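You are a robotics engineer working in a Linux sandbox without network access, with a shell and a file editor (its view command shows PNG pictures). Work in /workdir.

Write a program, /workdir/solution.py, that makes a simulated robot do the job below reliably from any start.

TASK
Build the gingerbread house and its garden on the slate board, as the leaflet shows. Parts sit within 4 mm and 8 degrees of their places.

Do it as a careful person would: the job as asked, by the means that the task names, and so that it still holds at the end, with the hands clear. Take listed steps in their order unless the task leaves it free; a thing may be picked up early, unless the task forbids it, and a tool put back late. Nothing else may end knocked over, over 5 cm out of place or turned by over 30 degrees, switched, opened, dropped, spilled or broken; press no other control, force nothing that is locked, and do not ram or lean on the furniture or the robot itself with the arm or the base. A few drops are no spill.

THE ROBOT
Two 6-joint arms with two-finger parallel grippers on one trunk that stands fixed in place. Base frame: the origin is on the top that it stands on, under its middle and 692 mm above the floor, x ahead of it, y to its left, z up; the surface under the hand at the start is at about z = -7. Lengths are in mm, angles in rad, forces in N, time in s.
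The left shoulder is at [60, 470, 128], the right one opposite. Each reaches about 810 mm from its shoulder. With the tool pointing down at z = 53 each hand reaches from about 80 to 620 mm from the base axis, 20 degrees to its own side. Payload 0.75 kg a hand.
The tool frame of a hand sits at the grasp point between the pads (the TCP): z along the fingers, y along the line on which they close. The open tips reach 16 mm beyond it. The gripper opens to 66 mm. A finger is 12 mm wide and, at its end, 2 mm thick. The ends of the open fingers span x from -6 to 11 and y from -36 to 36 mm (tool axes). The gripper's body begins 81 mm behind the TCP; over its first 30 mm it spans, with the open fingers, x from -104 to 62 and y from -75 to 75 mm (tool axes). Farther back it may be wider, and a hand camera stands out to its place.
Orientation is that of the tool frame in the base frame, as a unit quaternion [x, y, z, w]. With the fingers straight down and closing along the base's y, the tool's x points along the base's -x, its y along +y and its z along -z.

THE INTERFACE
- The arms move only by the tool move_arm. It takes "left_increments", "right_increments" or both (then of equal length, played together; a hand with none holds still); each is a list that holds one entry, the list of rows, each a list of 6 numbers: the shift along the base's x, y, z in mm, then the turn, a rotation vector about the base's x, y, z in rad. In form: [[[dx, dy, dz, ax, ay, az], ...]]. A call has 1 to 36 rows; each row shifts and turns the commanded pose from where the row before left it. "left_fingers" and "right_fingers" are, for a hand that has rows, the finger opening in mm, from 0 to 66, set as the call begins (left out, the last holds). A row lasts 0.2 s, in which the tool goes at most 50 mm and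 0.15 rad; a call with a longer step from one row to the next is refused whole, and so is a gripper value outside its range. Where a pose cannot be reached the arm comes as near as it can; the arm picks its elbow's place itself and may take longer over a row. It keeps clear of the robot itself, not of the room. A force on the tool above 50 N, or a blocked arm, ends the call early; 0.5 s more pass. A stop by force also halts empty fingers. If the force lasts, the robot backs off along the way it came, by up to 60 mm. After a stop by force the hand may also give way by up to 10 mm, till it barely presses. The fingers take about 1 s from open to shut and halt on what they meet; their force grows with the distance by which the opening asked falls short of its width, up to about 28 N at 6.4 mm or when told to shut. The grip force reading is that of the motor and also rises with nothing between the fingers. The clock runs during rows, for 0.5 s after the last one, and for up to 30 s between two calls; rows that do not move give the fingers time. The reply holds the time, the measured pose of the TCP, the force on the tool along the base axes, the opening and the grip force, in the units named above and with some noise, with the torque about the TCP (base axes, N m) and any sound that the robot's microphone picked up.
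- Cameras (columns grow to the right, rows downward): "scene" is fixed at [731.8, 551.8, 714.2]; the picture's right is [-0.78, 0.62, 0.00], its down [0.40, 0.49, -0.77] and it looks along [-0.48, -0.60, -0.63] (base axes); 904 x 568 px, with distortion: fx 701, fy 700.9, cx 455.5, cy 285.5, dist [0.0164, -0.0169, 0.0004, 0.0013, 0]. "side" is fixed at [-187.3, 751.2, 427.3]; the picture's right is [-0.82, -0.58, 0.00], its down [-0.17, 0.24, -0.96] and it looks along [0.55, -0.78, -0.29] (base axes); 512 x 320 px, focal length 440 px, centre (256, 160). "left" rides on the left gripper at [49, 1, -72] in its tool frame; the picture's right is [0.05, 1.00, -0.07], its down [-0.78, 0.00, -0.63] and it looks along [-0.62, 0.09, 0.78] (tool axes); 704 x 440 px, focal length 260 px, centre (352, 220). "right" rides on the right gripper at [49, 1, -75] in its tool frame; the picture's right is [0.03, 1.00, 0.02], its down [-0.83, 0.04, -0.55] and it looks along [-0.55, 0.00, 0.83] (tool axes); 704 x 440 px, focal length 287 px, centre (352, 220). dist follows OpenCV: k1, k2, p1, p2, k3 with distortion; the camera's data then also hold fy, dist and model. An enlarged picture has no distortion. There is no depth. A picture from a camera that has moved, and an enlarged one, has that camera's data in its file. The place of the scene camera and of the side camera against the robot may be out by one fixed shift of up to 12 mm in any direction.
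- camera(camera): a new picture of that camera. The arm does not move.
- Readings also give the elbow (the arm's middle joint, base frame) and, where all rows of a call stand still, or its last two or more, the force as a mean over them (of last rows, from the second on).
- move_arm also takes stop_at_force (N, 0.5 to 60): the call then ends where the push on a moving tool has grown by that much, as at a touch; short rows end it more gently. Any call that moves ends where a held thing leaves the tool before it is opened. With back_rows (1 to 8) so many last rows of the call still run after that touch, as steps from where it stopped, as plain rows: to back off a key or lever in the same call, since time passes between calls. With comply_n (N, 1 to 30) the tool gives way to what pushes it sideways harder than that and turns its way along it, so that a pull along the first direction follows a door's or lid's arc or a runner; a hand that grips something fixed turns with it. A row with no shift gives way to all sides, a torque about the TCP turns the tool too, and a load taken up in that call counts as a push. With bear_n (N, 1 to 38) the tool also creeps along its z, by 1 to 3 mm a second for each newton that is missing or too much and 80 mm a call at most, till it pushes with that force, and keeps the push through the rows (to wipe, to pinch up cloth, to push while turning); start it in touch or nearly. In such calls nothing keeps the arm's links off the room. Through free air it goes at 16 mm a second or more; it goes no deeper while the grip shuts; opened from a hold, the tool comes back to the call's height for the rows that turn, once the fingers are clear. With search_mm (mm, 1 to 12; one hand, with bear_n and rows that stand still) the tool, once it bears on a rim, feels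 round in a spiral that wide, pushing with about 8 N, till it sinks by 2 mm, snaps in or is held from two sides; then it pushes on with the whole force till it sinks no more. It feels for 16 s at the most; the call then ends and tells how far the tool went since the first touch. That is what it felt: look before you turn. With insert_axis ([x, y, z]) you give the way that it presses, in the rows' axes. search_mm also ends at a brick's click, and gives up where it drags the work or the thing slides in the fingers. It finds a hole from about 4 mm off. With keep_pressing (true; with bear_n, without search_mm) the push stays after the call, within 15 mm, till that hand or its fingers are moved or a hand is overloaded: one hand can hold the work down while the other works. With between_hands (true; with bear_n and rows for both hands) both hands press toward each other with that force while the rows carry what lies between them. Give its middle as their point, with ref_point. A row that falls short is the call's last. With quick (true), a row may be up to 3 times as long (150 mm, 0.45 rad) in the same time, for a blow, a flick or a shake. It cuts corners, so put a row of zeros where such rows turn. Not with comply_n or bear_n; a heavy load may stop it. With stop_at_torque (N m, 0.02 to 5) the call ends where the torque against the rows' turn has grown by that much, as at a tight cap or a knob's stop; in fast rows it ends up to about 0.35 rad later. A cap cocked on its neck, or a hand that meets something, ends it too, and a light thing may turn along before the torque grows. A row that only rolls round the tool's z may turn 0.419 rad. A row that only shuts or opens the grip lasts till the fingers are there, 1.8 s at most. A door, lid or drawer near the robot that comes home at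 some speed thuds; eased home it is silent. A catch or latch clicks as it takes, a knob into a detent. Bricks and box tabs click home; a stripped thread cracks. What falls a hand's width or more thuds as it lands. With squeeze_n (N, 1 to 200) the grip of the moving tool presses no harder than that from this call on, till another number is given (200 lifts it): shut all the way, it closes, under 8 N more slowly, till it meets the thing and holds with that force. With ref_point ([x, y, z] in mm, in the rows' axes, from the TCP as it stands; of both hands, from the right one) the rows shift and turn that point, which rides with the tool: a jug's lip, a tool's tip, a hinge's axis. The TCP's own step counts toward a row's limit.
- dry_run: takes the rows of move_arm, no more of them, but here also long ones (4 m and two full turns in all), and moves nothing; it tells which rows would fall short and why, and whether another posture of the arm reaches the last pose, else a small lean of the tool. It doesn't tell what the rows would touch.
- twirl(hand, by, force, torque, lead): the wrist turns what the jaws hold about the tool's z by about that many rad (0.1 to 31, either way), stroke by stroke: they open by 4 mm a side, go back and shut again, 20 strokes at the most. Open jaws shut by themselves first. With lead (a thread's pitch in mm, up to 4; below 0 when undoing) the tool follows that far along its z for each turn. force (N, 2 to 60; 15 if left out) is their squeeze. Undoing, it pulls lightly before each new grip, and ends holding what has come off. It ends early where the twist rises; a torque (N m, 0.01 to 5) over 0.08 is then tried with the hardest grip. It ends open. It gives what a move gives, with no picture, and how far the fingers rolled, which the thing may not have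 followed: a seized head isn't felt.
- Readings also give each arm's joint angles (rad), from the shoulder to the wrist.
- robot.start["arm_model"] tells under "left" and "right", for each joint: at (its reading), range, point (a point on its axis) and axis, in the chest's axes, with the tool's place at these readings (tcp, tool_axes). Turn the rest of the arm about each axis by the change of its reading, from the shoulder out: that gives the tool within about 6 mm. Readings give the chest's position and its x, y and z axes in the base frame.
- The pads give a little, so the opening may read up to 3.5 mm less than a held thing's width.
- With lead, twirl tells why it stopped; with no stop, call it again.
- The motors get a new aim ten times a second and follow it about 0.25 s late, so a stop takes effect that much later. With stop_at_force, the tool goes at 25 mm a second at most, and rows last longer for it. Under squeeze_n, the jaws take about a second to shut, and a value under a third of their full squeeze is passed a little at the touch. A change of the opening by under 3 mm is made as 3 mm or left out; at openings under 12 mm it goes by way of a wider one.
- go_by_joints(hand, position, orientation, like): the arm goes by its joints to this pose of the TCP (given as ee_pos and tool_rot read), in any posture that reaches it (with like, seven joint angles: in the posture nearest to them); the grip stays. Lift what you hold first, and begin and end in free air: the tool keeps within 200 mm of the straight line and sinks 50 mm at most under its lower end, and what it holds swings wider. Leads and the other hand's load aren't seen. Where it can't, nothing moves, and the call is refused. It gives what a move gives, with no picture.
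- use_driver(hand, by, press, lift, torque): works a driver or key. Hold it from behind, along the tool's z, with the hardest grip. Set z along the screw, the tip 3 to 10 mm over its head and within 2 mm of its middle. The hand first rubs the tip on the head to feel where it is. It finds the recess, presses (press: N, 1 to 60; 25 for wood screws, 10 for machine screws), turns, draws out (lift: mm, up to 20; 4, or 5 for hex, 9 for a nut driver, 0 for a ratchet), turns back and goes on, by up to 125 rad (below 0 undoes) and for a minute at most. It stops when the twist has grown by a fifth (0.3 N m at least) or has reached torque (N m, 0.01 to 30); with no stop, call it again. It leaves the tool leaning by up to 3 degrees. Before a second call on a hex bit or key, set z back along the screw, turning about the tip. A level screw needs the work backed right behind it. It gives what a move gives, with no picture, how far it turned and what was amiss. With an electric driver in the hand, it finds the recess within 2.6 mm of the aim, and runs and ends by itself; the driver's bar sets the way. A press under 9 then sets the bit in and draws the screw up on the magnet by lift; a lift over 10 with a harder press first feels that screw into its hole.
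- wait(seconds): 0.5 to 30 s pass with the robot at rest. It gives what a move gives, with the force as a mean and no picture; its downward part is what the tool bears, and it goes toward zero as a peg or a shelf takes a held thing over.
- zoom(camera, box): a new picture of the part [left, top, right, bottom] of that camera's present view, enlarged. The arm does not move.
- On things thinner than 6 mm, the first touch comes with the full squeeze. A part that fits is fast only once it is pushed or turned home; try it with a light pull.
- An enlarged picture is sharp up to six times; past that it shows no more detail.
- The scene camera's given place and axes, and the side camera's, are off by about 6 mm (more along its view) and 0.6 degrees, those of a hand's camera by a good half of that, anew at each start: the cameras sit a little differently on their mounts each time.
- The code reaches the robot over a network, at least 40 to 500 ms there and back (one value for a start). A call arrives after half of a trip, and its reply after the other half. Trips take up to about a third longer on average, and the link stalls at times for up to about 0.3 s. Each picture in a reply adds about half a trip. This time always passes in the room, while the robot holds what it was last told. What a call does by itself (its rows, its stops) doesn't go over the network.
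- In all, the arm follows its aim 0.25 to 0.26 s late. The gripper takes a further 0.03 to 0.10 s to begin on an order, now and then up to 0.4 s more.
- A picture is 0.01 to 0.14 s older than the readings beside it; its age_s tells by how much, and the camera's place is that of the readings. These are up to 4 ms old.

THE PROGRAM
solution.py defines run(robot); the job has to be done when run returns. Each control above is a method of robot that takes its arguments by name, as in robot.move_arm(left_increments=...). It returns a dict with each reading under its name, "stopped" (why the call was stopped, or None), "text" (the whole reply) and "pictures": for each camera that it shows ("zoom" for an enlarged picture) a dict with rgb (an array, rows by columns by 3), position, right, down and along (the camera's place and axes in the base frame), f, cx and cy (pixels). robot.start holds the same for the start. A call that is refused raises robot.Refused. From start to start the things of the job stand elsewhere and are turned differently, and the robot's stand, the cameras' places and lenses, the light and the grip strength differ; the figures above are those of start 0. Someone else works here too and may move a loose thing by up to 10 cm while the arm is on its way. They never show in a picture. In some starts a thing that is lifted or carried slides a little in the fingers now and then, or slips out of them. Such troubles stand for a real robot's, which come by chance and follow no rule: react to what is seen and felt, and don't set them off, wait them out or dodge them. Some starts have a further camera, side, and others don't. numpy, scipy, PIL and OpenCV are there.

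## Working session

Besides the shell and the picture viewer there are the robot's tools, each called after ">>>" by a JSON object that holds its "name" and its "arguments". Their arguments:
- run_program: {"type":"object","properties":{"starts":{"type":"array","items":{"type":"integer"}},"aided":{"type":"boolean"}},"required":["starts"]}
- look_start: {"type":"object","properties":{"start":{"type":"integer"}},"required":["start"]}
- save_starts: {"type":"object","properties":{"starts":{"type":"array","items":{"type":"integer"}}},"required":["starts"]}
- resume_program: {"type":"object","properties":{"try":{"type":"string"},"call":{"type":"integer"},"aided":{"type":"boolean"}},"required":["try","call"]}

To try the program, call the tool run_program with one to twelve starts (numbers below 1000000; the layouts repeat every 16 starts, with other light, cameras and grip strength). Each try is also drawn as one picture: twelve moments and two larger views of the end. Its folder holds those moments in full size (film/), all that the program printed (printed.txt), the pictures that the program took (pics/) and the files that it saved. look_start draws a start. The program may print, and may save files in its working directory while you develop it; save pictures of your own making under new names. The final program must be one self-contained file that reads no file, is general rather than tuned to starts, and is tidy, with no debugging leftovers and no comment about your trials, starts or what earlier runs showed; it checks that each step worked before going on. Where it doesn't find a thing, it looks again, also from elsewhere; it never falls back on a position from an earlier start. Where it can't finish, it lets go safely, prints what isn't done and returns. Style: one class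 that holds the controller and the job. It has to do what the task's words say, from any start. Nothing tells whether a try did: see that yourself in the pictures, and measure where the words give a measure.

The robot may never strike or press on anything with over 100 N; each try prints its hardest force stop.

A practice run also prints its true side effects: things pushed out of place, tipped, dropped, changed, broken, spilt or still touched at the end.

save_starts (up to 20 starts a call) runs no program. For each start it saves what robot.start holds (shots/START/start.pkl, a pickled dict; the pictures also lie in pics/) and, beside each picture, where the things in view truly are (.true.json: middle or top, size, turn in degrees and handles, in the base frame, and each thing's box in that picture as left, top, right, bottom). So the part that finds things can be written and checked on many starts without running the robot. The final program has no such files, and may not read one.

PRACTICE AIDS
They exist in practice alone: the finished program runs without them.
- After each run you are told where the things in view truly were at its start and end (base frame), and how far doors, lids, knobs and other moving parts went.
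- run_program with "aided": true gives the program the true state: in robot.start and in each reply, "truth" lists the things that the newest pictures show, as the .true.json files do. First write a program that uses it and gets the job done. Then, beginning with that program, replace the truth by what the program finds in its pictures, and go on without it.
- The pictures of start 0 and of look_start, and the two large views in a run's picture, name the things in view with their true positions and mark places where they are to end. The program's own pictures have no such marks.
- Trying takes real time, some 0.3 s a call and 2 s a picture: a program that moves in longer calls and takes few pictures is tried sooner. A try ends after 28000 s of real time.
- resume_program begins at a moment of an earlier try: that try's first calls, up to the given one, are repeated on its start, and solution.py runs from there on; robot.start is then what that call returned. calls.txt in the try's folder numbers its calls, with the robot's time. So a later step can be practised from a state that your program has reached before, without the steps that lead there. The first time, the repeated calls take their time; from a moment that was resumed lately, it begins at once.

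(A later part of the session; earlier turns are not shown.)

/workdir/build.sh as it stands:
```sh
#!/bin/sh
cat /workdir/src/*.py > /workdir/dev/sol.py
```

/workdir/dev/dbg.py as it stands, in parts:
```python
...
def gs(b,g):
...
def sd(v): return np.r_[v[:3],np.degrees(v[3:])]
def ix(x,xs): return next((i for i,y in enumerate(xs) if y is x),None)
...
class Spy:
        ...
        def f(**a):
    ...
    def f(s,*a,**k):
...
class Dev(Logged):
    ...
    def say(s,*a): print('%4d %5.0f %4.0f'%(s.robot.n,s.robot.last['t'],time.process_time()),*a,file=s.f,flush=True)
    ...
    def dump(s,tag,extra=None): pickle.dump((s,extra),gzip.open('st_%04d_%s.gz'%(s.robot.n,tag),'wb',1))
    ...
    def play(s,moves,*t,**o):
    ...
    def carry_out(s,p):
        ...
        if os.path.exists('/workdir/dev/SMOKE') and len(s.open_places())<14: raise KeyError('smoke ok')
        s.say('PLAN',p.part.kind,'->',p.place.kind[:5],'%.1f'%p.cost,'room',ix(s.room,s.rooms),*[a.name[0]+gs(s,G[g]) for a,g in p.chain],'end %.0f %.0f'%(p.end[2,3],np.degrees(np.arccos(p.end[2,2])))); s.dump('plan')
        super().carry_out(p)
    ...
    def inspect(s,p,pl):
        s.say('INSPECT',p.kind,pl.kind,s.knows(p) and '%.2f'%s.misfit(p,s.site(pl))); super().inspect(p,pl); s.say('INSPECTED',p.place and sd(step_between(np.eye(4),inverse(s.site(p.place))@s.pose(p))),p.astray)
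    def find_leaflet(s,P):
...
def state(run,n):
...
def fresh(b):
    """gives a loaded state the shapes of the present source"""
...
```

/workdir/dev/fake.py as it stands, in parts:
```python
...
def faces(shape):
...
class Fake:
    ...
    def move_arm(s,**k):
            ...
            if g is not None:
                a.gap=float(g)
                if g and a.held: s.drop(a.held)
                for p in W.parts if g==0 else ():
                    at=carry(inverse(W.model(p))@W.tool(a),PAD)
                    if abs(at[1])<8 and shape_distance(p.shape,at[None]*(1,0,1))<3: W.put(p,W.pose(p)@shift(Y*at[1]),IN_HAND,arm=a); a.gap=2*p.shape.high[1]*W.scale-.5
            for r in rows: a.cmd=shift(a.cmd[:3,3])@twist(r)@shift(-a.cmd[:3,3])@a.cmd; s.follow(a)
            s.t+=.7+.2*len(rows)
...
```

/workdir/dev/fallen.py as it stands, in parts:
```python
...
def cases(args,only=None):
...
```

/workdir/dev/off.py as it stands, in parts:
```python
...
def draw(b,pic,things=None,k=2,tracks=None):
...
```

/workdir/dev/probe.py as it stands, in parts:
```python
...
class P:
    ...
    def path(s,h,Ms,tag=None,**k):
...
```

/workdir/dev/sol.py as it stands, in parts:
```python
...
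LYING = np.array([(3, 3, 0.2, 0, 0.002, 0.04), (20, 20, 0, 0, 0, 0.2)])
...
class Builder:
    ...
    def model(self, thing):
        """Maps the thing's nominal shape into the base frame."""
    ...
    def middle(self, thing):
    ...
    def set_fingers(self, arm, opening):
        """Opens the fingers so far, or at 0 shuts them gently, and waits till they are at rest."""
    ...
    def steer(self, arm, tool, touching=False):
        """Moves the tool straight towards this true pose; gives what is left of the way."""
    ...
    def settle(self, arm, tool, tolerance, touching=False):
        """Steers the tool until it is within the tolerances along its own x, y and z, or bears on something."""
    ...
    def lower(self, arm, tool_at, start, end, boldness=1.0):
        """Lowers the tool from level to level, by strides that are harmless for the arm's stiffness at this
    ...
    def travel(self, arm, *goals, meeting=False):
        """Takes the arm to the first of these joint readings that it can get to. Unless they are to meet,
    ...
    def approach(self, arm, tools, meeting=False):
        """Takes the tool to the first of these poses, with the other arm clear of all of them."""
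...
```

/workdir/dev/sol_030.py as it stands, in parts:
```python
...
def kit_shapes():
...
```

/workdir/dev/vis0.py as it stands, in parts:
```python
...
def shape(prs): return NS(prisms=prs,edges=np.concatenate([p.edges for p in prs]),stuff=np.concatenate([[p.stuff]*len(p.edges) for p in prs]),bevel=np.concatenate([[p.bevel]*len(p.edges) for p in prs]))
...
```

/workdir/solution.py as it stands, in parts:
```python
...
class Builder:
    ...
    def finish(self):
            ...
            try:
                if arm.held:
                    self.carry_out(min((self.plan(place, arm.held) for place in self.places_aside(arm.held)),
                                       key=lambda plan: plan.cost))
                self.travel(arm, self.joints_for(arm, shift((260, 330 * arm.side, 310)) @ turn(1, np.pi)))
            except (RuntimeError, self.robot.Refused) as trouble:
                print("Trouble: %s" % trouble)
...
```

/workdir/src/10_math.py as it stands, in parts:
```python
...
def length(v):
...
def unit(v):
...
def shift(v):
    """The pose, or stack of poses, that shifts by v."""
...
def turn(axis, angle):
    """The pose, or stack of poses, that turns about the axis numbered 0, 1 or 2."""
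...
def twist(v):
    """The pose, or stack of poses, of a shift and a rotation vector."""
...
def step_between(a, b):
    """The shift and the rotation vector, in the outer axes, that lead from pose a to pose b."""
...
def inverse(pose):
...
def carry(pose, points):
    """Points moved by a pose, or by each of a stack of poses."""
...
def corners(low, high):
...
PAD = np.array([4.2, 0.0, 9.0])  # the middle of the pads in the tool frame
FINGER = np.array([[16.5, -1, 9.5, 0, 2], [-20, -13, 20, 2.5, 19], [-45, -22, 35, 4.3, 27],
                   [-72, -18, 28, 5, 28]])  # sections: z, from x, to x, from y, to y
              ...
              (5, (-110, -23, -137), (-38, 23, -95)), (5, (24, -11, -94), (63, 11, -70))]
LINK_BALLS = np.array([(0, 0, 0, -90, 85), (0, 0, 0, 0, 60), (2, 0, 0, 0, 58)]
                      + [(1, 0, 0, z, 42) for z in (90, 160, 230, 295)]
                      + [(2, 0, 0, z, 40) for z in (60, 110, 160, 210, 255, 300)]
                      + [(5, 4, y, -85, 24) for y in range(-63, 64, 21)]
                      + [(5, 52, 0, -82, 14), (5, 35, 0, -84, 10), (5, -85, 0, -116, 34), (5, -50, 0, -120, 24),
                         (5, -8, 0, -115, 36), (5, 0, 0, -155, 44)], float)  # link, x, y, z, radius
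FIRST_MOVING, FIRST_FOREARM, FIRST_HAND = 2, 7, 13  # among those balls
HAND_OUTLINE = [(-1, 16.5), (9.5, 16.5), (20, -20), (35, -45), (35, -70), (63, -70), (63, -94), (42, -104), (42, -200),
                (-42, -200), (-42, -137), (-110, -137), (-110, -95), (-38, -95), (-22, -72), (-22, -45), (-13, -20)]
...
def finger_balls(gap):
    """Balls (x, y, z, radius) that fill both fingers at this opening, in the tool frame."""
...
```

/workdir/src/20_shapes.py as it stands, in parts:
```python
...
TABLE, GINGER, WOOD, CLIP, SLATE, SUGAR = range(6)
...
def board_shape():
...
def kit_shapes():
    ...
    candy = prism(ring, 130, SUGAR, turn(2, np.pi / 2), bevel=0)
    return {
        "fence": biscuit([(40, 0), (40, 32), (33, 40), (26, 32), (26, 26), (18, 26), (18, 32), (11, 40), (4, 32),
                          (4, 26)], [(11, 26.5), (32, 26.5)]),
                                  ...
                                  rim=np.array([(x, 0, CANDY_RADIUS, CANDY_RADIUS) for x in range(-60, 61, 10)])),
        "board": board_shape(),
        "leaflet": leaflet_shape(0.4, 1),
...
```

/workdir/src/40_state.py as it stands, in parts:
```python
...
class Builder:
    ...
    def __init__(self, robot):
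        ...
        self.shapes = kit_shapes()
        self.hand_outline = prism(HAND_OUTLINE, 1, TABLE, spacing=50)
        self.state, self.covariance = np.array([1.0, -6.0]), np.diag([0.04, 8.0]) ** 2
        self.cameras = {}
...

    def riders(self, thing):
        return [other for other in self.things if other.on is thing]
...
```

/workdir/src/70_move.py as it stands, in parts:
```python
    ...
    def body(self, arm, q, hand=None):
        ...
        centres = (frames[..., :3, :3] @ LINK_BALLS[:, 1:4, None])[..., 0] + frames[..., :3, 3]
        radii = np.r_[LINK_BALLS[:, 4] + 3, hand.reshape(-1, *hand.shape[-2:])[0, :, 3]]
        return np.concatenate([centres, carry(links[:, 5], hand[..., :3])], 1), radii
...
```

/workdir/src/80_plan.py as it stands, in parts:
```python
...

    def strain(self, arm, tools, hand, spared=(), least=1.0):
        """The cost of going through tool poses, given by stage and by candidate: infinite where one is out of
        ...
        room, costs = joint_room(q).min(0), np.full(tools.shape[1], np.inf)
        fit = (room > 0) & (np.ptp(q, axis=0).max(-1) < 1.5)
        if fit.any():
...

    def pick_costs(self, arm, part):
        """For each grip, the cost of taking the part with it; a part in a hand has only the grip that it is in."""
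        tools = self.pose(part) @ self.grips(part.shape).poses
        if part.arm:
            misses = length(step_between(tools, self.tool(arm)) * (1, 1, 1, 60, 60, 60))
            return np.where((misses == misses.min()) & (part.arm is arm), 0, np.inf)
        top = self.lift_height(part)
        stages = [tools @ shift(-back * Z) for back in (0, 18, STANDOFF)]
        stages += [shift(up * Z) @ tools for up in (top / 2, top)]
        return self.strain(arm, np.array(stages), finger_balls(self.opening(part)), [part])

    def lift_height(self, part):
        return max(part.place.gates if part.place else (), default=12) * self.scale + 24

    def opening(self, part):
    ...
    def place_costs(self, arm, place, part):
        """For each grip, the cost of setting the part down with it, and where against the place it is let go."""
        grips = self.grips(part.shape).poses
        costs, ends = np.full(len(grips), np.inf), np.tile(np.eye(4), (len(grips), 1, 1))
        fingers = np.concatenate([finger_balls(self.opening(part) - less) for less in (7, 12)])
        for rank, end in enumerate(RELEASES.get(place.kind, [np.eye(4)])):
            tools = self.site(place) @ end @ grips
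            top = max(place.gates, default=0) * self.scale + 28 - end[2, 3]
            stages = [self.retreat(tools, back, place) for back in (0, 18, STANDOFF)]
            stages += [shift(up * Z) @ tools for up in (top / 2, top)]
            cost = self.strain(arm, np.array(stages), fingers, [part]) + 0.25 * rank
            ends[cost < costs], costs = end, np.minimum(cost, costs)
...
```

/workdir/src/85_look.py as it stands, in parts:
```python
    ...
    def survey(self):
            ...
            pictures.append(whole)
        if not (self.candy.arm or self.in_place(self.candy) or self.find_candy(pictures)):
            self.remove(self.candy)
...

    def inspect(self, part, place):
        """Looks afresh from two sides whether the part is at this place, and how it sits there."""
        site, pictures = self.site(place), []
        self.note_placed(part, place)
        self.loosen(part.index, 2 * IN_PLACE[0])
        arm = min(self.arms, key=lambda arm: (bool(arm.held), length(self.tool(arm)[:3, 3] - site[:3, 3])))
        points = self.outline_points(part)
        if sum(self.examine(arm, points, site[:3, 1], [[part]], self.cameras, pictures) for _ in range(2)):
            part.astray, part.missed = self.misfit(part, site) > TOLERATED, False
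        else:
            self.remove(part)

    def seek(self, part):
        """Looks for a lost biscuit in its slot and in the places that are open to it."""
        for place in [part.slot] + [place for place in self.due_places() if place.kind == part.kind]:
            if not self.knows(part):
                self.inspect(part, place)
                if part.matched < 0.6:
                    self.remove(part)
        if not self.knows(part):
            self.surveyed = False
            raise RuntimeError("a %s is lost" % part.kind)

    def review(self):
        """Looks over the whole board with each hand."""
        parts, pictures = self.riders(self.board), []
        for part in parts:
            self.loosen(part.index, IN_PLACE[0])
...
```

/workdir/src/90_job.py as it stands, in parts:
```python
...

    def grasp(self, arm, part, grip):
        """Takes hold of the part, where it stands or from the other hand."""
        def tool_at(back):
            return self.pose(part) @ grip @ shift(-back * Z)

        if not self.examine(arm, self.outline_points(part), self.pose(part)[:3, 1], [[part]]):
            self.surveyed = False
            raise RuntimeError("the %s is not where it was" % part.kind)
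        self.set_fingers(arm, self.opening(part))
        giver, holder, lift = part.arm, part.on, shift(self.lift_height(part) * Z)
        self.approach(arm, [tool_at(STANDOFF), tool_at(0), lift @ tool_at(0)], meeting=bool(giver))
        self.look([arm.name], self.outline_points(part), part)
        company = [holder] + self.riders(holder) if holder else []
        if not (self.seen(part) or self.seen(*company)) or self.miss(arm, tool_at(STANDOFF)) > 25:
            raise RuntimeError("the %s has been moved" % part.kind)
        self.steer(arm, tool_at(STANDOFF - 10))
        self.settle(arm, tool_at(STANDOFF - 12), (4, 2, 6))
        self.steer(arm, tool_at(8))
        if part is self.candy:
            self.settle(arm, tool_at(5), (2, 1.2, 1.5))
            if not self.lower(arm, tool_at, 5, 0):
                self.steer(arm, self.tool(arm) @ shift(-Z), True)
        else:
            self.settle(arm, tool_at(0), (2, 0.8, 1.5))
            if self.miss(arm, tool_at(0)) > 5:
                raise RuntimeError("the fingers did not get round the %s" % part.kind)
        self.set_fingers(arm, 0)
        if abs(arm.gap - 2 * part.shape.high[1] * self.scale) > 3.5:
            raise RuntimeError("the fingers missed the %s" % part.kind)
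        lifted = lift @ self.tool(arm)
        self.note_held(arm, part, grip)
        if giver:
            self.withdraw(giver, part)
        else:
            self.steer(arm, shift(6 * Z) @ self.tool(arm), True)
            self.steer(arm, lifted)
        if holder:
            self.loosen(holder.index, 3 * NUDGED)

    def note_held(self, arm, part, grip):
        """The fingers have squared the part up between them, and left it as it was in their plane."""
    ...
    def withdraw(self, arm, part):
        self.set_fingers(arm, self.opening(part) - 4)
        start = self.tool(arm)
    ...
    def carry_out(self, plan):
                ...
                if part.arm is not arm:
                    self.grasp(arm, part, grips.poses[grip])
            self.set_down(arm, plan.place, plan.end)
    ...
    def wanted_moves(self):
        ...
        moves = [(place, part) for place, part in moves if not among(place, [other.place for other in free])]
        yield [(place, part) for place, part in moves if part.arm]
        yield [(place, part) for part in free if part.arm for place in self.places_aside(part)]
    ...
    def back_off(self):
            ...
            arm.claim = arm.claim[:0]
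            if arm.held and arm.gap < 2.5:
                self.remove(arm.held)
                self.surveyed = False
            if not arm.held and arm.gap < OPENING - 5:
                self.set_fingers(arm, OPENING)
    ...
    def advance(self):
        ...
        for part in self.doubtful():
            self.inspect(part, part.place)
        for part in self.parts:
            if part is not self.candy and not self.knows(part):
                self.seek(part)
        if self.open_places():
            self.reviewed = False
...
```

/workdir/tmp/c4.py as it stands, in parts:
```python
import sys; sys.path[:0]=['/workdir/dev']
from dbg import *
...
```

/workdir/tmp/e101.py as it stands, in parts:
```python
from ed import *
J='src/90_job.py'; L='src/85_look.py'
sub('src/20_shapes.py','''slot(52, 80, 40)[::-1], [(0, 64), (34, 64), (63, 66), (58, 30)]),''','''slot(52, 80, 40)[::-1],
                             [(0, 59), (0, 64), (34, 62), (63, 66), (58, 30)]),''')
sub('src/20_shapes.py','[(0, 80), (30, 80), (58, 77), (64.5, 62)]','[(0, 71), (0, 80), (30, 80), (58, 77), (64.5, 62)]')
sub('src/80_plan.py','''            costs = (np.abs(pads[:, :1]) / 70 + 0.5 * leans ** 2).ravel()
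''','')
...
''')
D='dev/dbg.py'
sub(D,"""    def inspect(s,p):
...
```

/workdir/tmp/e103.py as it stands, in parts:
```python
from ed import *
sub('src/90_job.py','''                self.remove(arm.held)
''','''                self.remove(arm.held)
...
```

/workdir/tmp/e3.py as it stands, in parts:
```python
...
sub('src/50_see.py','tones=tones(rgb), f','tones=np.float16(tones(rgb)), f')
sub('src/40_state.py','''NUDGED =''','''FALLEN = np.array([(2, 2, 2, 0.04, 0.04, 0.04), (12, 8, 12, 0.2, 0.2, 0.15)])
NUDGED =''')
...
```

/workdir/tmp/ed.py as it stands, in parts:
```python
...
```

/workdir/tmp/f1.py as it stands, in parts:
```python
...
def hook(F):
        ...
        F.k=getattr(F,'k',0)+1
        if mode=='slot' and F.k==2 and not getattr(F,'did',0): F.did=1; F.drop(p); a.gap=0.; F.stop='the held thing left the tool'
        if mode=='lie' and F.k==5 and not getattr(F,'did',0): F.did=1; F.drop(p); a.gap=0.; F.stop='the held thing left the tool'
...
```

```bash
cd /workdir && cp -r src dev/src_before_edge && cat > tmp/e2.py <<'E'
from ed import *
import re
S='src/20_shapes.py'
method(S,'biscuit','''
def biscuit(half, holds, pinches=()):
    """A biscuit from the right half of its outline. Holds are the spots (x, z) fit for the pads on its faces;
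    pinches are the lines (x, z, slant in degrees, length) across which it can be taken by its edges."""
    polygon = np.array(half + [(-x, z) for x, z in half[::-1] if x > 0], float)
    hull = polygon[ConvexHull(polygon).vertices]
    return make_shape([prism(polygon, THICK, GINGER)], holds=holds + [(-x, z) for x, z in holds if x > 0],
                      pinches=[*pinches] + [(-x, z, -slant, width) for x, z, slant, width in pinches if x > 0],
                      rim=rim_balls(hull - THICK / 2 * unit(hull - hull.mean(0)), THICK / 2, 13))
''')
s=open('/workdir/'+S).read()
a=s.index('    return {\n        "fence"'); e=s.index('        "board": board_shape()')
s=s[:a]+'''    tiers = [(0, 5.5, 90, 56), (0, 35, 90, 46), (0, 60, 90, 36)]
    return {
        "fence": biscuit([(40, 0), (40, 32), (33, 40), (26, 32), (26, 26), (18, 26), (18, 32), (11, 40), (4, 32),
                          (4, 26)], [(11, 26.5), (32, 26.5)], [(11, 20, 0, 40), (33, 20, 0, 40), (33, 32.5, 90, 14)]),
        "toadstool": biscuit([(14, 0), (14, 11), (10, 11), (7, 26)] + cap, [(0, 35), (11, 35)],
                             [(0, 26.5, 90, 42), (0, 5.5, 90, 28), (0, 23.5, 0, 47)]),
        "lower tree half": biscuit(tree + slot(0, 84, 42)[:2:-1], [(9.5, 66), (11, 43), (16, 12)], tiers),
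        "upper tree half": biscuit(slot(0, 0, 42)[3:] + tree, [(0, 79), (12, 67), (14, 43), (16, 12)], tiers),
        "side wall": biscuit([(70, 0), (70, 80)] + slot(52, 80, 40)[::-1],
                             [(0, 59), (0, 64), (34, 62), (63, 66), (58, 30)], [(63, 47, 90, 14), (63, 70, 90, 14)]),
        "gable": biscuit(slot(48, 0, 40) + [(65, 0), (65, 60), (77.8, 72.8), (70.7, 79.9), (62.9, 72.1), (0, 135)],
                         [(0, 112), (20, 94), (44, 70), (53, 52)],
                         [(58.5, 12, 90, 13), (58.5, 32, 90, 13), (72.5, 74.6, -45, 10)]),
        "roof panel": biscuit([(70, 0), (70, 88)], [(0, 71), (0, 80), (30, 80), (58, 77), (64.5, 62)]),
        "candy stick": make_shape([candy], holds=[(x, 9.5) for x in (0, 15, 30)], pinches=[],
                                  rim=np.array([(x, 0, CANDY_RADIUS, CANDY_RADIUS) for x in range(-60, 61, 10)])),
'''+s[e:]
open('/workdir/'+S,'w').write(s)

M='src/10_math.py'
sub(M,"FINGER = np.array([[16.5","TIP = np.array([4.2, 0.0, 16.5])  # and that of the fingertips\nFINGER = np.array([[16.5")
s=open('/workdir/'+M).read(); s=re.sub(r'HAND_OUTLINE = .*\n.*\n','',s); open('/workdir/'+M,'w').write(s)
sub('src/40_state.py',"        self.hand_outline = prism(HAND_OUTLINE, 1, TABLE, spacing=50)\n","")

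P='src/80_plan.py'
method(P,'grips','''
    def face_grips(self, shape):
        """The tool's pose in a part's frame, the cost, the width held and the opening, for grips on its faces."""
        width = 2 * shape.high[1]
        for (x, z), lean in itertools.product(np.multiply(shape.holds, self.scale), np.radians(range(-90, 91, 10))):
            pose = shift((x, 0, z)) @ turn(1, np.pi + lean) @ shift(-PAD)
            outline = carry(inverse(pose), shape.edges[:, 0] * self.scale) - PAD
            depth = -outline[np.abs(outline[:, 0]) < 9, 2].min()
            if depth < STANDOFF - 16 and outline[:, 2].min() > -62:
                yield pose, abs(x) / 70 + 0.5 * lean ** 2 + np.exp(-depth / 12), width, width + OPENING - THICK

    def edge_grips(self, shape):
        """The same for grips of the fingertips on its edges."""
        ways = itertools.product(shape.pinches, np.radians(range(-60, 61, 20)), (0, np.pi), (0, 4))
        for (x, z, slant, width), lean, roll, depth in ways:
            pose = self.sized(shift((x, 0, z))) @ turn(0, -np.pi / 2) @ turn(2, np.radians(slant) + roll)
            pose, opening = pose @ turn(1, lean) @ shift(depth * Z - TIP), min(width * self.scale + 7, WIDE)
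            fingers = finger_balls(opening)
            if (shape_distance(shape, carry(pose, fingers[:, :3]) / self.scale) > fingers[:, 3]).all():
                lever = length(shape.middle - (x, 0, z))
                yield pose, 3 + lever / 70 + 0.5 * lean ** 2 - depth / 8, width * self.scale, opening

    def grips(self, shape):
        """The table of the ways to hold a part. The second half are the first ones turned about the part's upright
        axis. Apart tells how far one hand is from another that takes the part over, which is by its faces only."""
        if not hasattr(shape, "grips"):
            rows = [(*row, False) for row in self.face_grips(shape)] + [(*row, True) for row in self.edge_grips(shape)]
            rows += [(turn(2, np.pi) @ pose, *rest) for pose, *rest in rows]
            poses, costs, widths, openings, edgewise = map(np.array, zip(*rows))
            fingers = np.array([finger_balls(opening) for opening in openings])
            hands = np.array([np.r_[LINK_BALLS[FIRST_HAND:, 1:], balls] for balls in fingers])
            centres, radii = carry(poses, hands[..., :3]), hands[0, :, 3]
            apart = np.zeros((len(rows), len(rows)))
            for taker in np.flatnonzero(~edgewise):
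                gaps = (cdist(centres.reshape(-1, 3), centres[taker]) - radii).min(1)
                apart[:, taker] = (gaps.reshape(len(rows), -1) - radii).min(1)
            shape.grips = Record(poses=poses, costs=costs, widths=widths, openings=openings, edgewise=edgewise,
                                 fingers=fingers, apart=apart)
        return shape.grips
''')
sub(P,"def strain(self, arm, tools, hand, spared=(), least=1.0):","def strain(self, arm, tools, hand, spared=(), least=1.0, allowed=True):")
sub(P,"fit = (room > 0) &","fit = allowed & (room > 0) &")
method(P,'pick_costs','''
    def pick_costs(self, arm, part):
        """For each grip, the cost of taking the part with it. A part in a hand has only the grip that it is in,
        and only one that has fallen is taken by its edges."""
        grips = self.grips(part.shape)
        tools = self.pose(part) @ grips.poses
        if part.arm:
            misses = length(step_between(tools, self.tool(arm)) * (1, 1, 1, 60, 60, 60))
            return np.where((misses == misses.min()) & (part.arm is arm), 0, np.inf)
        top = self.lift_height(part)
        stages = [tools @ shift(-back * Z) for back in (0, 18, STANDOFF)]
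        stages += [shift(up * Z) @ tools for up in (top / 2, top)]
        return self.strain(arm, np.array(stages), grips.fingers, [part], allowed=~grips.edgewise | (not part.on))
''')
method(P,'opening','')
sub(P,'''        grips = self.grips(part.shape).poses
        costs, ends = np.full(len(grips), np.inf), np.tile(np.eye(4), (len(grips), 1, 1))
        fingers = np.concatenate([finger_balls(self.opening(part) - less) for less in (7, 12)])
''','''        grips = self.grips(part.shape)
        costs, ends = np.full(len(grips.poses), np.inf), np.zeros_like(grips.poses) + np.eye(4)
        fingers = np.concatenate([finger_balls(grips.widths[0] + more) for more in (5, 0)])
''')
sub(P,"tools = self.site(place) @ end @ grips\n","tools = self.site(place) @ end @ grips.poses\n")
sub(P,"fingers, [part]) + 0.25 * rank","fingers, [part], allowed=~grips.edgewise) + 0.25 * rank")

J='src/90_job.py'
method(J,'grasp','''
    def grasp(self, arm, part, grip):
        """Takes hold of the part, where it is or from the other hand."""
        grips = self.grips(part.shape)

        def tool_at(back):
            return self.pose(part) @ grips.poses[grip] @ shift(-back * Z)

        if not self.examine(arm, self.outline_points(part), self.pose(part)[:3, 1], [[part]]):
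            if not part.arm:
                self.lose(part)
            raise RuntimeError("the %s is not where it was" % part.kind)
        self.set_fingers(arm, grips.openings[grip])
        giver, holder, lift = part.arm, part.on, shift(self.lift_height(part) * Z)
        self.approach(arm, [tool_at(STANDOFF), tool_at(0), lift @ tool_at(0)], meeting=bool(giver))
        self.look([arm.name], self.outline_points(part), part)
        company = [holder] + self.riders(holder) if holder else []
        if not (self.seen(part) or self.seen(*company)) or self.miss(arm, tool_at(STANDOFF)) > 25:
            raise RuntimeError("the %s has been moved" % part.kind)
        self.steer(arm, tool_at(STANDOFF - 10))
        self.settle(arm, tool_at(STANDOFF - 12), (4, 2, 6))
        if part is self.candy or grips.edgewise[grip]:
            self.steer(arm, tool_at(12))
            self.settle(arm, tool_at(8), (2, 1.2, 1.5))
            if not self.lower(arm, tool_at, 6, -3 * grips.edgewise[grip]):
                self.steer(arm, self.tool(arm) @ shift(-Z), True)
        else:
            self.steer(arm, tool_at(8))
            self.settle(arm, tool_at(0), (2, 0.8, 1.5))
            if self.miss(arm, tool_at(0)) > 5:
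                raise RuntimeError("the fingers did not get round the %s" % part.kind)
        self.set_fingers(arm, 0)
        if abs(arm.gap + 1 - grips.widths[grip]) > 3:
            self.set_fingers(arm, grips.openings[grip])
            raise RuntimeError("the fingers missed the %s" % part.kind)
        lifted = lift @ self.tool(arm)
        self.note_held(arm, part, grips.poses[grip], FALLEN if grips.edgewise[grip] else IN_HAND)
        if giver:
            self.withdraw(giver, part)
        else:
            self.steer(arm, shift(6 * Z) @ self.tool(arm), True)
            self.steer(arm, lifted)
        if holder:
            self.loosen(holder.index, 3 * NUDGED)
''')
method(J,'note_held','''
    def note_held(self, arm, part, grip, play):
        """The fingers have squared the part up between them, and left it as it was in their plane."""
        pads, spot = self.tool(arm) @ shift(PAD), grip @ shift(PAD)
        slip = step_between(np.eye(4), inverse(pads) @ self.pose(part) @ spot)
        pose = pads @ twist(slip * (1, 0, 1, 0, 1, 0)) @ inverse(spot)
        self.put(part, pose, play, arm=arm, pivot=(inverse(pose) @ pads)[:3, 3])
''')
sub(J,"self.set_fingers(arm, self.opening(part) - 4)","self.set_fingers(arm, min(arm.gap + 8.5, WIDE))")
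sub(J,"self.grasp(arm, part, grips.poses[grip])","self.grasp(arm, part, grip)")
sub(J,"for place, part in moves if part.arm]","for place, part in moves if not part.on]")
sub(J,'''            if arm.held and arm.gap < 2.5:
                self.remove(arm.held)
                self.surveyed = False
''','''            if arm.held:
                self.set_fingers(arm, 0)
                if arm.gap < 2.5:
                    self.lose(arm.held)
''')
sub(J,'''            self.inspect(part, part.place)
        for part in self.parts:
            if part is not self.candy and not self.knows(part):
                self.seek(part)
''','''            self.confirm(part)
''')
sub(J,"            self.inspect(part, place)\n","            self.confirm(part)\n")

sub('src/40_state.py','''    def riders(self''','''    def lose(self, part):
        """Notes where the part was last known to be, and that it has to be searched for."""
        part.trace, self.surveyed = self.pose(part), False
        self.remove(part)

    def riders(self''')

L='src/85_look.py'
method(L,'examine','''
    def view(self, arm, points, facing, groups, pictures):
        """Takes the arm to a viewpoint that is unlike those of the pictures."""
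        self.travel(arm, *self.viewpoint(arm, points, facing, groups, pictures))
        self.set_fingers(arm, WIDE)

    def examine(self, arm, points, facing, groups, helpers=(), pictures=None):
        """Looks from up to three new places, until each group of things has been recognised."""
        pictures = [] if pictures is None else pictures
        for _ in range(3):
            self.view(arm, points, facing, groups, pictures)
            pictures += self.look(helpers or [arm.name], points, groups[0][0])
            if all(self.seen(*group) for group in groups):
                return True
        return False

    def free_arm(self, pose):
        """The empty hand that is nearest to this pose."""
        return min((arm for arm in self.arms if not arm.held), key=lambda arm: self.miss(arm, pose))
''')
method(L,'inspect','''
    def inspect(self, part, place):
        """Looks afresh from two sides whether the part is at this place, and how it sits there."""
        site, pictures = self.site(place), []
        self.note_placed(part, place)
        self.loosen(part.index, 2 * IN_PLACE[0])
        arm, points = self.free_arm(site), self.outline_points(part)
        found = sum(self.examine(arm, points, site[:3, 1], [[part]], self.cameras, pictures) for _ in range(2))
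        part.astray, part.missed = self.misfit(part, site) > TOLERATED, False
        return found > 0

    def confirm(self, part):
        if not self.inspect(part, part.place):
            self.lose(part)
            raise RuntimeError("the %s has left its place" % part.kind)
''')
method(L,'seek','''
    def seek(self, part):
        """Looks for a biscuit round where it was lost: in a slot or a place that is there, or else fallen."""
        for place in [part.slot] + [place for place in self.due_places() if place.kind == part.kind]:
            if length((self.site(place) - part.trace)[:2, 3]) < 40 and self.inspect(part, place) and part.matched > 0.6:
                return
        self.remove(part)
        arm, pictures = self.free_arm(part.trace), []
        points = corners((-70, -70, 0), (70, 70, 60)) + (*part.trace[:2, 3], self.table)
        for names in 3 * [[arm.name]] + [self.cameras]:
            self.view(arm, points, Z, [], pictures)
            pictures += self.look(names, points)
        if not self.find_fallen(part, pictures):
            self.remove(part)
''')
sub(L,'''        if not (self.candy.arm or self.in_place''','''        for part in self.parts[:-1]:
            if not (part.on or part.arm):
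                self.seek(part)
        if not (self.candy.arm or self.in_place''')
E
(cd tmp; python3 e2.py); ./build.sh; sh tmp/two.sh tmp/c4.py x
```

```text
0 fence           tilt 2 z 35 1.4 0 r11,27/0f 356 1.5s
1 lower tree half tilt 32 z 62 5.5 0 r0,36/0 l-10,66/-10f 286 1.2s
2 side wall       tilt 36 z 60 inf 2 144 1.1s
3 roof panel      tilt 39 z 70 inf 2 148 2.4s
4 fence           tilt 0 z 35 1.5 0 r-11,26/0f 360 1.6s
5 lower tree half tilt 32 z 61 6.5 0 r0,36/0f l9,66/10 294 1.4s
6 roof panel      tilt 90 z 32 inf 2 148 2.7s
7 fence           tilt 0 z 32 2.2 0 l-11,26/40f 372 1.8s
8 upper tree half tilt 90 z 29 5.8 0 r0,35/117 l12,67/-20 338 2.5s
9 gable           tilt 11 z 75 0.3 0 l0,112/0f 190 0.6s
10 fence           tilt 90 z 3 6.0 0 r-33,20/117f l11,26/40f 368 1.5s
11 upper tree half tilt 90 z 32 5.7 0 r0,35/117f l12,67/-10 320 2.1s
12 roof panel      tilt 90 z 32 inf 2 148 2.2s
13 lower tree half tilt 90 z 32 5.6 0 r0,35/117 l-10,66/20 290 1.4s
14 upper tree half tilt 8 z 57 1.0 0 r0,79/-20 316 2.4s
15 roof panel      tilt 90 z 32 inf 2 148 2.5s
16 toadstool       tilt 9 z 38 0.6 0 r0,35/0 262 1.0s
17 lower tree half tilt 76 z 42 4.3 0 r0,36/0 l-10,66/-10f 286 1.3s
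18 side wall       tilt 90 z 32 5.8 0 l-63,47/117f r0,64/30f 144 0.6s
19 gable           tilt 24 z 93 6.8 0 l74,76/45f r0,112/-60f 198 0.8s
20 toadstool       tilt 90 z 2 6.1 0 r0,27/-180f l0,35/0f 262 1.0s
21 lower tree half tilt 26 z 65 7.9 0 r0,11/0 l-10,66/-40 296 1.5s
22 side wall       tilt 44 z 57 5.1 2 l58,30/70f r0,59/-10f 144 1.3s
23 toadstool       tilt 64 z 40 5.1 0 r0,24/180 l0,35/0 258 1.0s
24 lower tree half tilt 29 z 69 0.6 0 r10,66/-10 270 1.2s
25 gable           tilt 7 z 85 0.2 0 l0,112/10f 188 0.7s
26 roof panel      tilt 90 z 33 inf 2 144 2.7s
27 lower tree half tilt 8 z 55 1.2 0 r10,66/30 294 1.5s
28 lower tree half tilt 8 z 55 0.4 0 r-10,66/0 294 1.4s
29 gable           tilt 103 z 19 4.7 0 l-72,75/117f r0,112/10f 192 0.7s
30 roof panel      tilt 90 z 31 inf 2 160 3.3s
```

```bash
cd /workdir && cat > tmp/c5.py <<'E'
import sys; sys.path[:0]=['/workdir/dev']
from dbg import *
import sol_030 as old
b=fresh(state('030_start160',200)); o=object.__new__(old.Builder); o.state=b.state; o.hand_outline=old.prism(old.HAND_OUTLINE,1,0,spacing=50); K=old.kit_shapes()
for k in list(K)[:8]:
    t0=time.time(); G=b.grips(b.shapes[k]); dt=time.time()-t0; O=o.grips(K[k]); f=~G.edgewise; A=G.apart[np.ix_(f,f)]
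    assert np.allclose(G.poses[f],O.poses) and np.allclose(G.costs[f],O.costs)
    m=(O.apart>3)&(O.apart<15)
    print(k,len(f),f.sum(),'ok old %d new %d both %d'%((O.apart>5).sum(),(A>5).sum(),((A>5)&(O.apart>5)).sum()),'diff',np.percentile((A-O.apart)[m],[0,10,50,90,100]).round(1),'worst old when new ok %.1f'%O.apart[A>5].min(),'%.1fs'%dt)
E
python3 tmp/c5.py
```

```text
fence 364 104 ok old 1428 new 1360 both 1332 diff [-17.2  -7.3  -0.2   0.3   7.2] worst old when new ok -7.1 1.2s
toadstool 262 102 ok old 168 new 164 both 132 diff [-8.9 -0.4 -0.1  0.2  0.4] worst old when new ok 5.0 0.7s
lower tree half 296 128 ok old 4376 new 4356 both 4276 diff [-18.8  -0.6  -0.1   0.3   8. ] worst old when new ok -4.0 1.0s
upper tree half 330 162 ok old 7470 new 7398 both 7242 diff [-18.6  -3.1  -0.    1.4   6.9] worst old when new ok -7.5 1.4s
side wall 144 116 ok old 5416 new 5244 both 5200 diff [-16.2 -11.7  -0.5   1.5   6.4] worst old when new ok -2.0 0.4s
gable 198 94 ok old 3416 new 3348 both 3304 diff [-16.2  -7.5  -0.2   0.6   6.9] worst old when new ok -5.0 0.4s
roof panel 160 160 ok old 8756 new 8502 both 8422 diff [-16.1 -11.   -0.5   1.7   7.7] worst old when new ok -4.0 0.5s
candy stick 72 72 ok old 492 new 500 both 484 diff [-11.   -0.8   0.    1.3   6.5] worst old when new ok -4.0 0.1s
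```

```bash
cd /workdir && cat > tmp/e3.py <<'E'
from ed import *
M='src/10_math.py'
s=open('/workdir/'+M).read(); a=s.index('LINK_BALLS = '); e=s.index('FIRST_MOVING,')
s=s[:a]+'''LINK_BALLS = np.array([(0, 0, 0, -90, 88), (0, 0, 0, 0, 63), (2, 0, 0, 0, 61)]
                      + [(1, 0, 0, z, 45) for z in (90, 160, 230, 295)]
                      + [(2, 0, 0, z, 43) for z in (60, 110, 160, 210, 255, 300)]
                      + [(5, 4, y, -85, 27) for y in range(-63, 64, 21)]
                      + [(5, 52, 0, -82, 17), (5, 35, 0, -84, 13), (5, -85, 0, -116, 37), (5, -50, 0, -120, 27),
                         (5, -8, 0, -115, 39), (5, 0, 0, -155, 47)], float)  # link, x, y, z, radius
'''+s[e:]; open('/workdir/'+M,'w').write(s)
sub('src/70_move.py','LINK_BALLS[:, 4] + 3','LINK_BALLS[:, 4]')
sub('dev/fake.py',"a.gap=2*p.shape.high[1]*W.scale-.5\n","""a.gap=2*p.shape.high[1]*W.scale-.5
""")
sub('dev/fake.py',"                    if abs(at[1])<8 and","""                    T=inverse(W.model(p))@W.tool(a)
                    if abs(T[1,1])<.5:
                        pts=np.mgrid[-1:9.6:2,-was/2:was/2:.25,8:16.6:1].reshape(3,-1).T; ins=pts[shape_distance(p.shape,carry(T,pts))<0]
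                        if len(ins): lo,hi=ins[:,1].min(),ins[:,1].max(); print('fake: pinch',p.kind,lo,hi,was,'z from',ins[:,2].min()); W.put(p,shift(-(lo+hi)/2*W.tool(a)[:3,1])@W.pose(p),IN_HAND,arm=a); a.gap=hi-lo-.5
                    elif abs(at[1])<8 and""")
sub('dev/fake.py',"a.gap=float(g)\n","was,a.gap=a.gap+1,float(g)\n")
sub('dev/dbg.py',"super().inspect(p,pl); s.say('INSPECTED',p.place and sd(step_between(np.eye(4),inverse(s.site(p.place))@s.pose(p))),p.astray)","r=super().inspect(p,pl); s.say('INSPECTED',r,p.place and sd(step_between(np.eye(4),inverse(s.site(p.place))@s.pose(p))),p.astray); return r\n    def find_fallen(s,p,P):\n        s.dump('fallen',(ix(p,s.parts),[(x.camera.name,x.n,[(q,g) for _,q,g in x.stands]) for x in P])); r=super().find_fallen(p,P); s.say('FALLEN',p.kind,r,s.middle(p)-s.table*Z,'tilt %.0f'%np.degrees(np.arccos(s.pose(p)[2,2]))); return r")
sub('dev/dbg.py',"*[a.name[0]+gs(s,G[g]) for a,g in p.chain]","*[a.name[0]+gs(s,G[g])+'E%.0f'%np.degrees(np.arccos(abs(G[g][1,2])))*int(abs(G[g][1,1])<.5) for a,g in p.chain]")
E
(cd tmp; python3 e3.py); ./build.sh; python3 tmp/c5.py; cat > tmp/f2.py <<'E'
import sys; sys.path[:0]=['/workdir/dev']
from fake import *
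kinds=sys.argv[2].split(','); did=set()
def hook(F):
    for a in F.W.arms:
        p=a.held
        if not p: continue
        p.k=getattr(p,'k',0)+1
        if p.k==5 and p.kind[:2] in kinds and p.kind not in did: did.add(p.kind); M=F.W.pose(p); F.W.put(p,shift(np.r_[M[:2,3],F.W.table+31*F.W.scale])@turn(2,np.arctan2(M[1,0],M[0,0]))@turn(0,np.pi/2),LYING); a.gap=0.; F.stop='the held thing left the tool'
play(state(sys.argv[1],45),sys.argv[1][-3:],hook,most=12)
E
export OMP_NUM_THREADS=1; (python3 tmp/f2.py 021_start139 to,up,ga > tmp/o1 2>&1 &  python3 tmp/f2.py 021_start140 fe,si > tmp/o2 2>&1; wait); cat tmp/o1 tmp/o2
```

```text
fence 364 104 ok old 1428 new 1290 both 1278 diff [-23.2 -13.3  -0.3   0.2   4.2] worst old when new ok 3.4 1.3s
toadstool 262 102 ok old 168 new 164 both 132 diff [-14.9  -0.5  -0.1   0.2   0.4] worst old when new ok 5.0 0.8s
lower tree half 296 128 ok old 4376 new 4204 both 4144 diff [-24.8  -4.5  -0.1   0.3   5. ] worst old when new ok 0.9 1.0s
upper tree half 330 162 ok old 7470 new 7196 both 7082 diff [-24.6  -9.1  -0.    0.8   3.9] worst old when new ok -0.9 1.4s
side wall 144 116 ok old 5416 new 4990 both 4962 diff [-22.2 -17.7  -6.    0.5   3.3] worst old when new ok 1.8 0.4s
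gable 198 94 ok old 3416 new 3200 both 3176 diff [-22.2 -13.5  -0.3   0.2   3.9] worst old when new ok 2.5 0.5s
roof panel 160 160 ok old 8756 new 8102 both 8074 diff [-22.1 -17.   -5.8   0.    4.7] worst old when new ok 1.0 0.5s
candy stick 72 72 ok old 492 new 402 both 402 diff [-17.   -6.8  -0.2   0.3   0.5] worst old when new ok 6.3 0.1s
54 Trouble: an arm was stopped: the held thing left the tool
208 Trouble: no toadstool can be got at
279 Trouble: no toadstool can be got at
349 Trouble: no toadstool can be got at
419 Trouble: no toadstool can be got at
489 Trouble: no toadstool can be got at
559 Trouble: no toadstool can be got at
561 Not done: toadstool, lower tree half, lower tree half, upper tree half, upper tree half, s
real 217 cpu 216 open 12
139 calls 561 off: ['toadstool', 'lower tree half', 'lower tree half', 'upper tree half', 'upper tree half', 'side wall', 'side wall', 'gable', 'gable', 'roof panel', 'roof panel', 'candy stick']
96 Trouble: an arm was stopped: the held thing left the tool
fake: pinch fence -18.180566835101853 18.069433164898147 45.36113367020371 z from 8.0
fake: pinch fence -18.125 18.125 36.75 z from 8.0
500 Trouble: an arm was stopped: the held thing left the tool
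613 Trouble: no side wall can be got at
654 Trouble: no side wall can be got at
759 Trouble: a part that was in its place has shifted
792 Trouble: the side wall has left its place
899 Trouble: no side wall can be got at
970 Trouble: no side wall can be got at
972 Not done: side wall, gable, gable, roof panel, roof panel, candy stick
real 300 cpu 297 open 6
140 calls 972 off: ['side wall', 'gable', 'gable', 'roof panel', 'roof panel', 'candy stick']
```

```bash
cd /workdir && grep -h "PLAN\|TOLD\|INSPECT\|FALLEN\|DONE\|JUMP" runs/f_139/log.txt | head -20 | cut -c1-150; echo; grep -h "PLAN\|TOLD\|INSPECT\|FALLEN\|JUMP" runs/f_140/log.txt | cut -c1-150
```

```text
  40    63   26 PLAN toadstool -> toads 1.3 room 0 r0,35/0 end 0 0
  54    83   27 TOLD Trouble: an arm was stopped: the held thing left the tool
  85   134   32 INSPECT toadstool toadstool False
 115   154   39 INSPECTED False [ 0. -0.  0.  0. -0. -0.] False
 126   167   47 FALLEN toadstool False [163.4 222.9  27.9] tilt 108
 126   167   57 PLAN fence -> fence 1.4 room 0 r11,27/0 end 0 0
 167   202   62 DONE fence [-0.7  0.6 -0.6  0.1 -0.1  0. ] misfit 0.27
 167   202   62 PLAN fence -> fence 1.5 room 0 r11,27/0f end 0 0
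 208   246   66 DONE fence [-0.3  0.5 -0.9  0.1 -0.1  0.1] misfit 0.27
 208   246   66 TOLD Trouble: no toadstool can be got at
 238   297   72 INSPECT toadstool toadstool False
 268   317   79 INSPECTED False [ 0. -0.  0.  0. -0.  0.] False
 279   330   87 FALLEN toadstool False [315.4 166.7  49.1] tilt 22
 279   330   96 TOLD Trouble: no toadstool can be got at
 308   384  102 INSPECT toadstool toadstool False
 338   405  109 INSPECTED False [-0.  0. -0. -0. -0.  0.] False
 349   419  117 FALLEN toadstool False [264.5 230.7  42. ] tilt 22
 349   419  126 TOLD Trouble: no toadstool can be got at
 378   471  132 INSPECT toadstool toadstool False
 408   495  139 INSPECTED False [-0.  0. -0.  0. -0. -0.] False

  40    59   27 PLAN toadstool -> toads 1.6 room 0 l11,35/40f end 0 0
  81    96   32 PLAN fence -> fence 2.1 room 0 l-11,27/40f end 0 0
  96   121   33 TOLD Trouble: an arm was stopped: the held thing left the tool
 127   172   39 INSPECT fence fence False
 157   189   46 INSPECTED False [-0.  0.  0.  0.  0.  0.] False
 168   201   58 FALLEN fence True [143.  179.   28.1] tilt 91
 168   201   68 PLAN fence -> fence 7.3 room 0 l11,20/-180fE0 r-32,27/-30f l11,27/40 end 0 0
 245   282   74 PLAN fence -> fence 2.2 room 0 l11,27/20f end 0 0
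 287   320   80 PLAN lower tree half -> lower 0.8 room 0 l10,66/30f end 0 0
 328   361   85 PLAN lower tree half -> lower 0.8 room 0 l9,66/30f end 0 0
 370   395   93 PLAN upper tree half -> upper 2.2 room 0 r0,79/-20 end 18 0
 427   442  101 PLAN upper tree half -> upper 2.1 room 0 r14,43/20 end 0 0
 486   491  109 PLAN side wall -> side  0.4 room 0 l0,59/0f end 0 0
 500   512  110 TOLD Trouble: an arm was stopped: the held thing left the tool
 532   566  116 INSPECT side wall side wall False
 563   590  125 INSPECTED False [ 0. -0.  0. -0. -0.  0.] False
 574   602  135 FALLEN side wall False [106.1 273.2  53.5] tilt 29
 574   602  145 PLAN side wall -> side  0.4 room 0 l0,59/0 end 0 0
 613   637  150 TOLD Trouble: no side wall can be got at
 654   702  166 FALLEN side wall False [157.  342.7  88.8] tilt 31
 654   702  176 TOLD Trouble: no side wall can be got at
 694   775  193 FALLEN side wall True [155.2  22.4  46. ] tilt 0
 694   775  203 PLAN side wall -> side  0.7 room 0 l0,59/10f end 0 0
 733   806  209 PLAN gable -> gable 0.3 room 0 l0,112/0f end 0 0
 759   831  213 TOLD Trouble: a part that was in its place has shifted
 762   834  213 INSPECT side wall side wall 0.27
 792   856  223 INSPECTED False [ 0.  0. -0. -0.  0.  0.] False
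 792   856  223 TOLD Trouble: the side wall has left its place
 830   904  229 INSPECT side wall side wall False
 860   926  237 INSPECTED False [-0.  0.  0. -0. -0. -0.] False
 871   938  248 FALLEN side wall False [ 194.6 -250.9   62.3] tilt 19
 871   938  258 PLAN gable -> slot 0.7 room 0 l0,112/0f end 0 0
 899   956  262 TOLD Trouble: no side wall can be got at
 929  1007  268 INSPECT side wall side wall False
 959  1024  276 INSPECTED False [ 0.  0.  0.  0. -0.  0.] False
 970  1034  287 FALLEN side wall False [107.9 296.5  33.2] tilt 5
 970  1034  296 TOLD Trouble: no side wall can be got at
 972  1043  297 TOLD Not done: side wall, gable, gable, roof panel, roof panel, candy stick
```

```bash
cd /workdir && cat > tmp/c6.py <<'E'
import sys; sys.path[:0]=['/workdir/dev']
from fallen import *
rows=[]
for run,only in eval(sys.argv[1]):
  for k,r,b,part,P,T in cases([run],only):
    S=[b.stray_ginger(p)[0] for p in P]
    print(b.find_fallen(part,P),part.shown,part.matched)
    rows.append(np.concatenate([cv2.resize(draw(b,p,[part],k=1),(440,275),interpolation=cv2.INTER_AREA) for p in P[:4]],1))
    if len(sys.argv)>2: rows.append(np.concatenate([cv2.resize(np.uint8(127+127*s),(440,275))[...,None].repeat(3,2) for s in S[:4]],1))
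cv2.imwrite('/workdir/tmp/o.jpg',np.concatenate(rows))
E
python3 tmp/c6.py "[('f_139',[0]),('f_140',[1])]" s
```

```text
False 15 0.5333333333333333
False 45 0.26666666666666666
```

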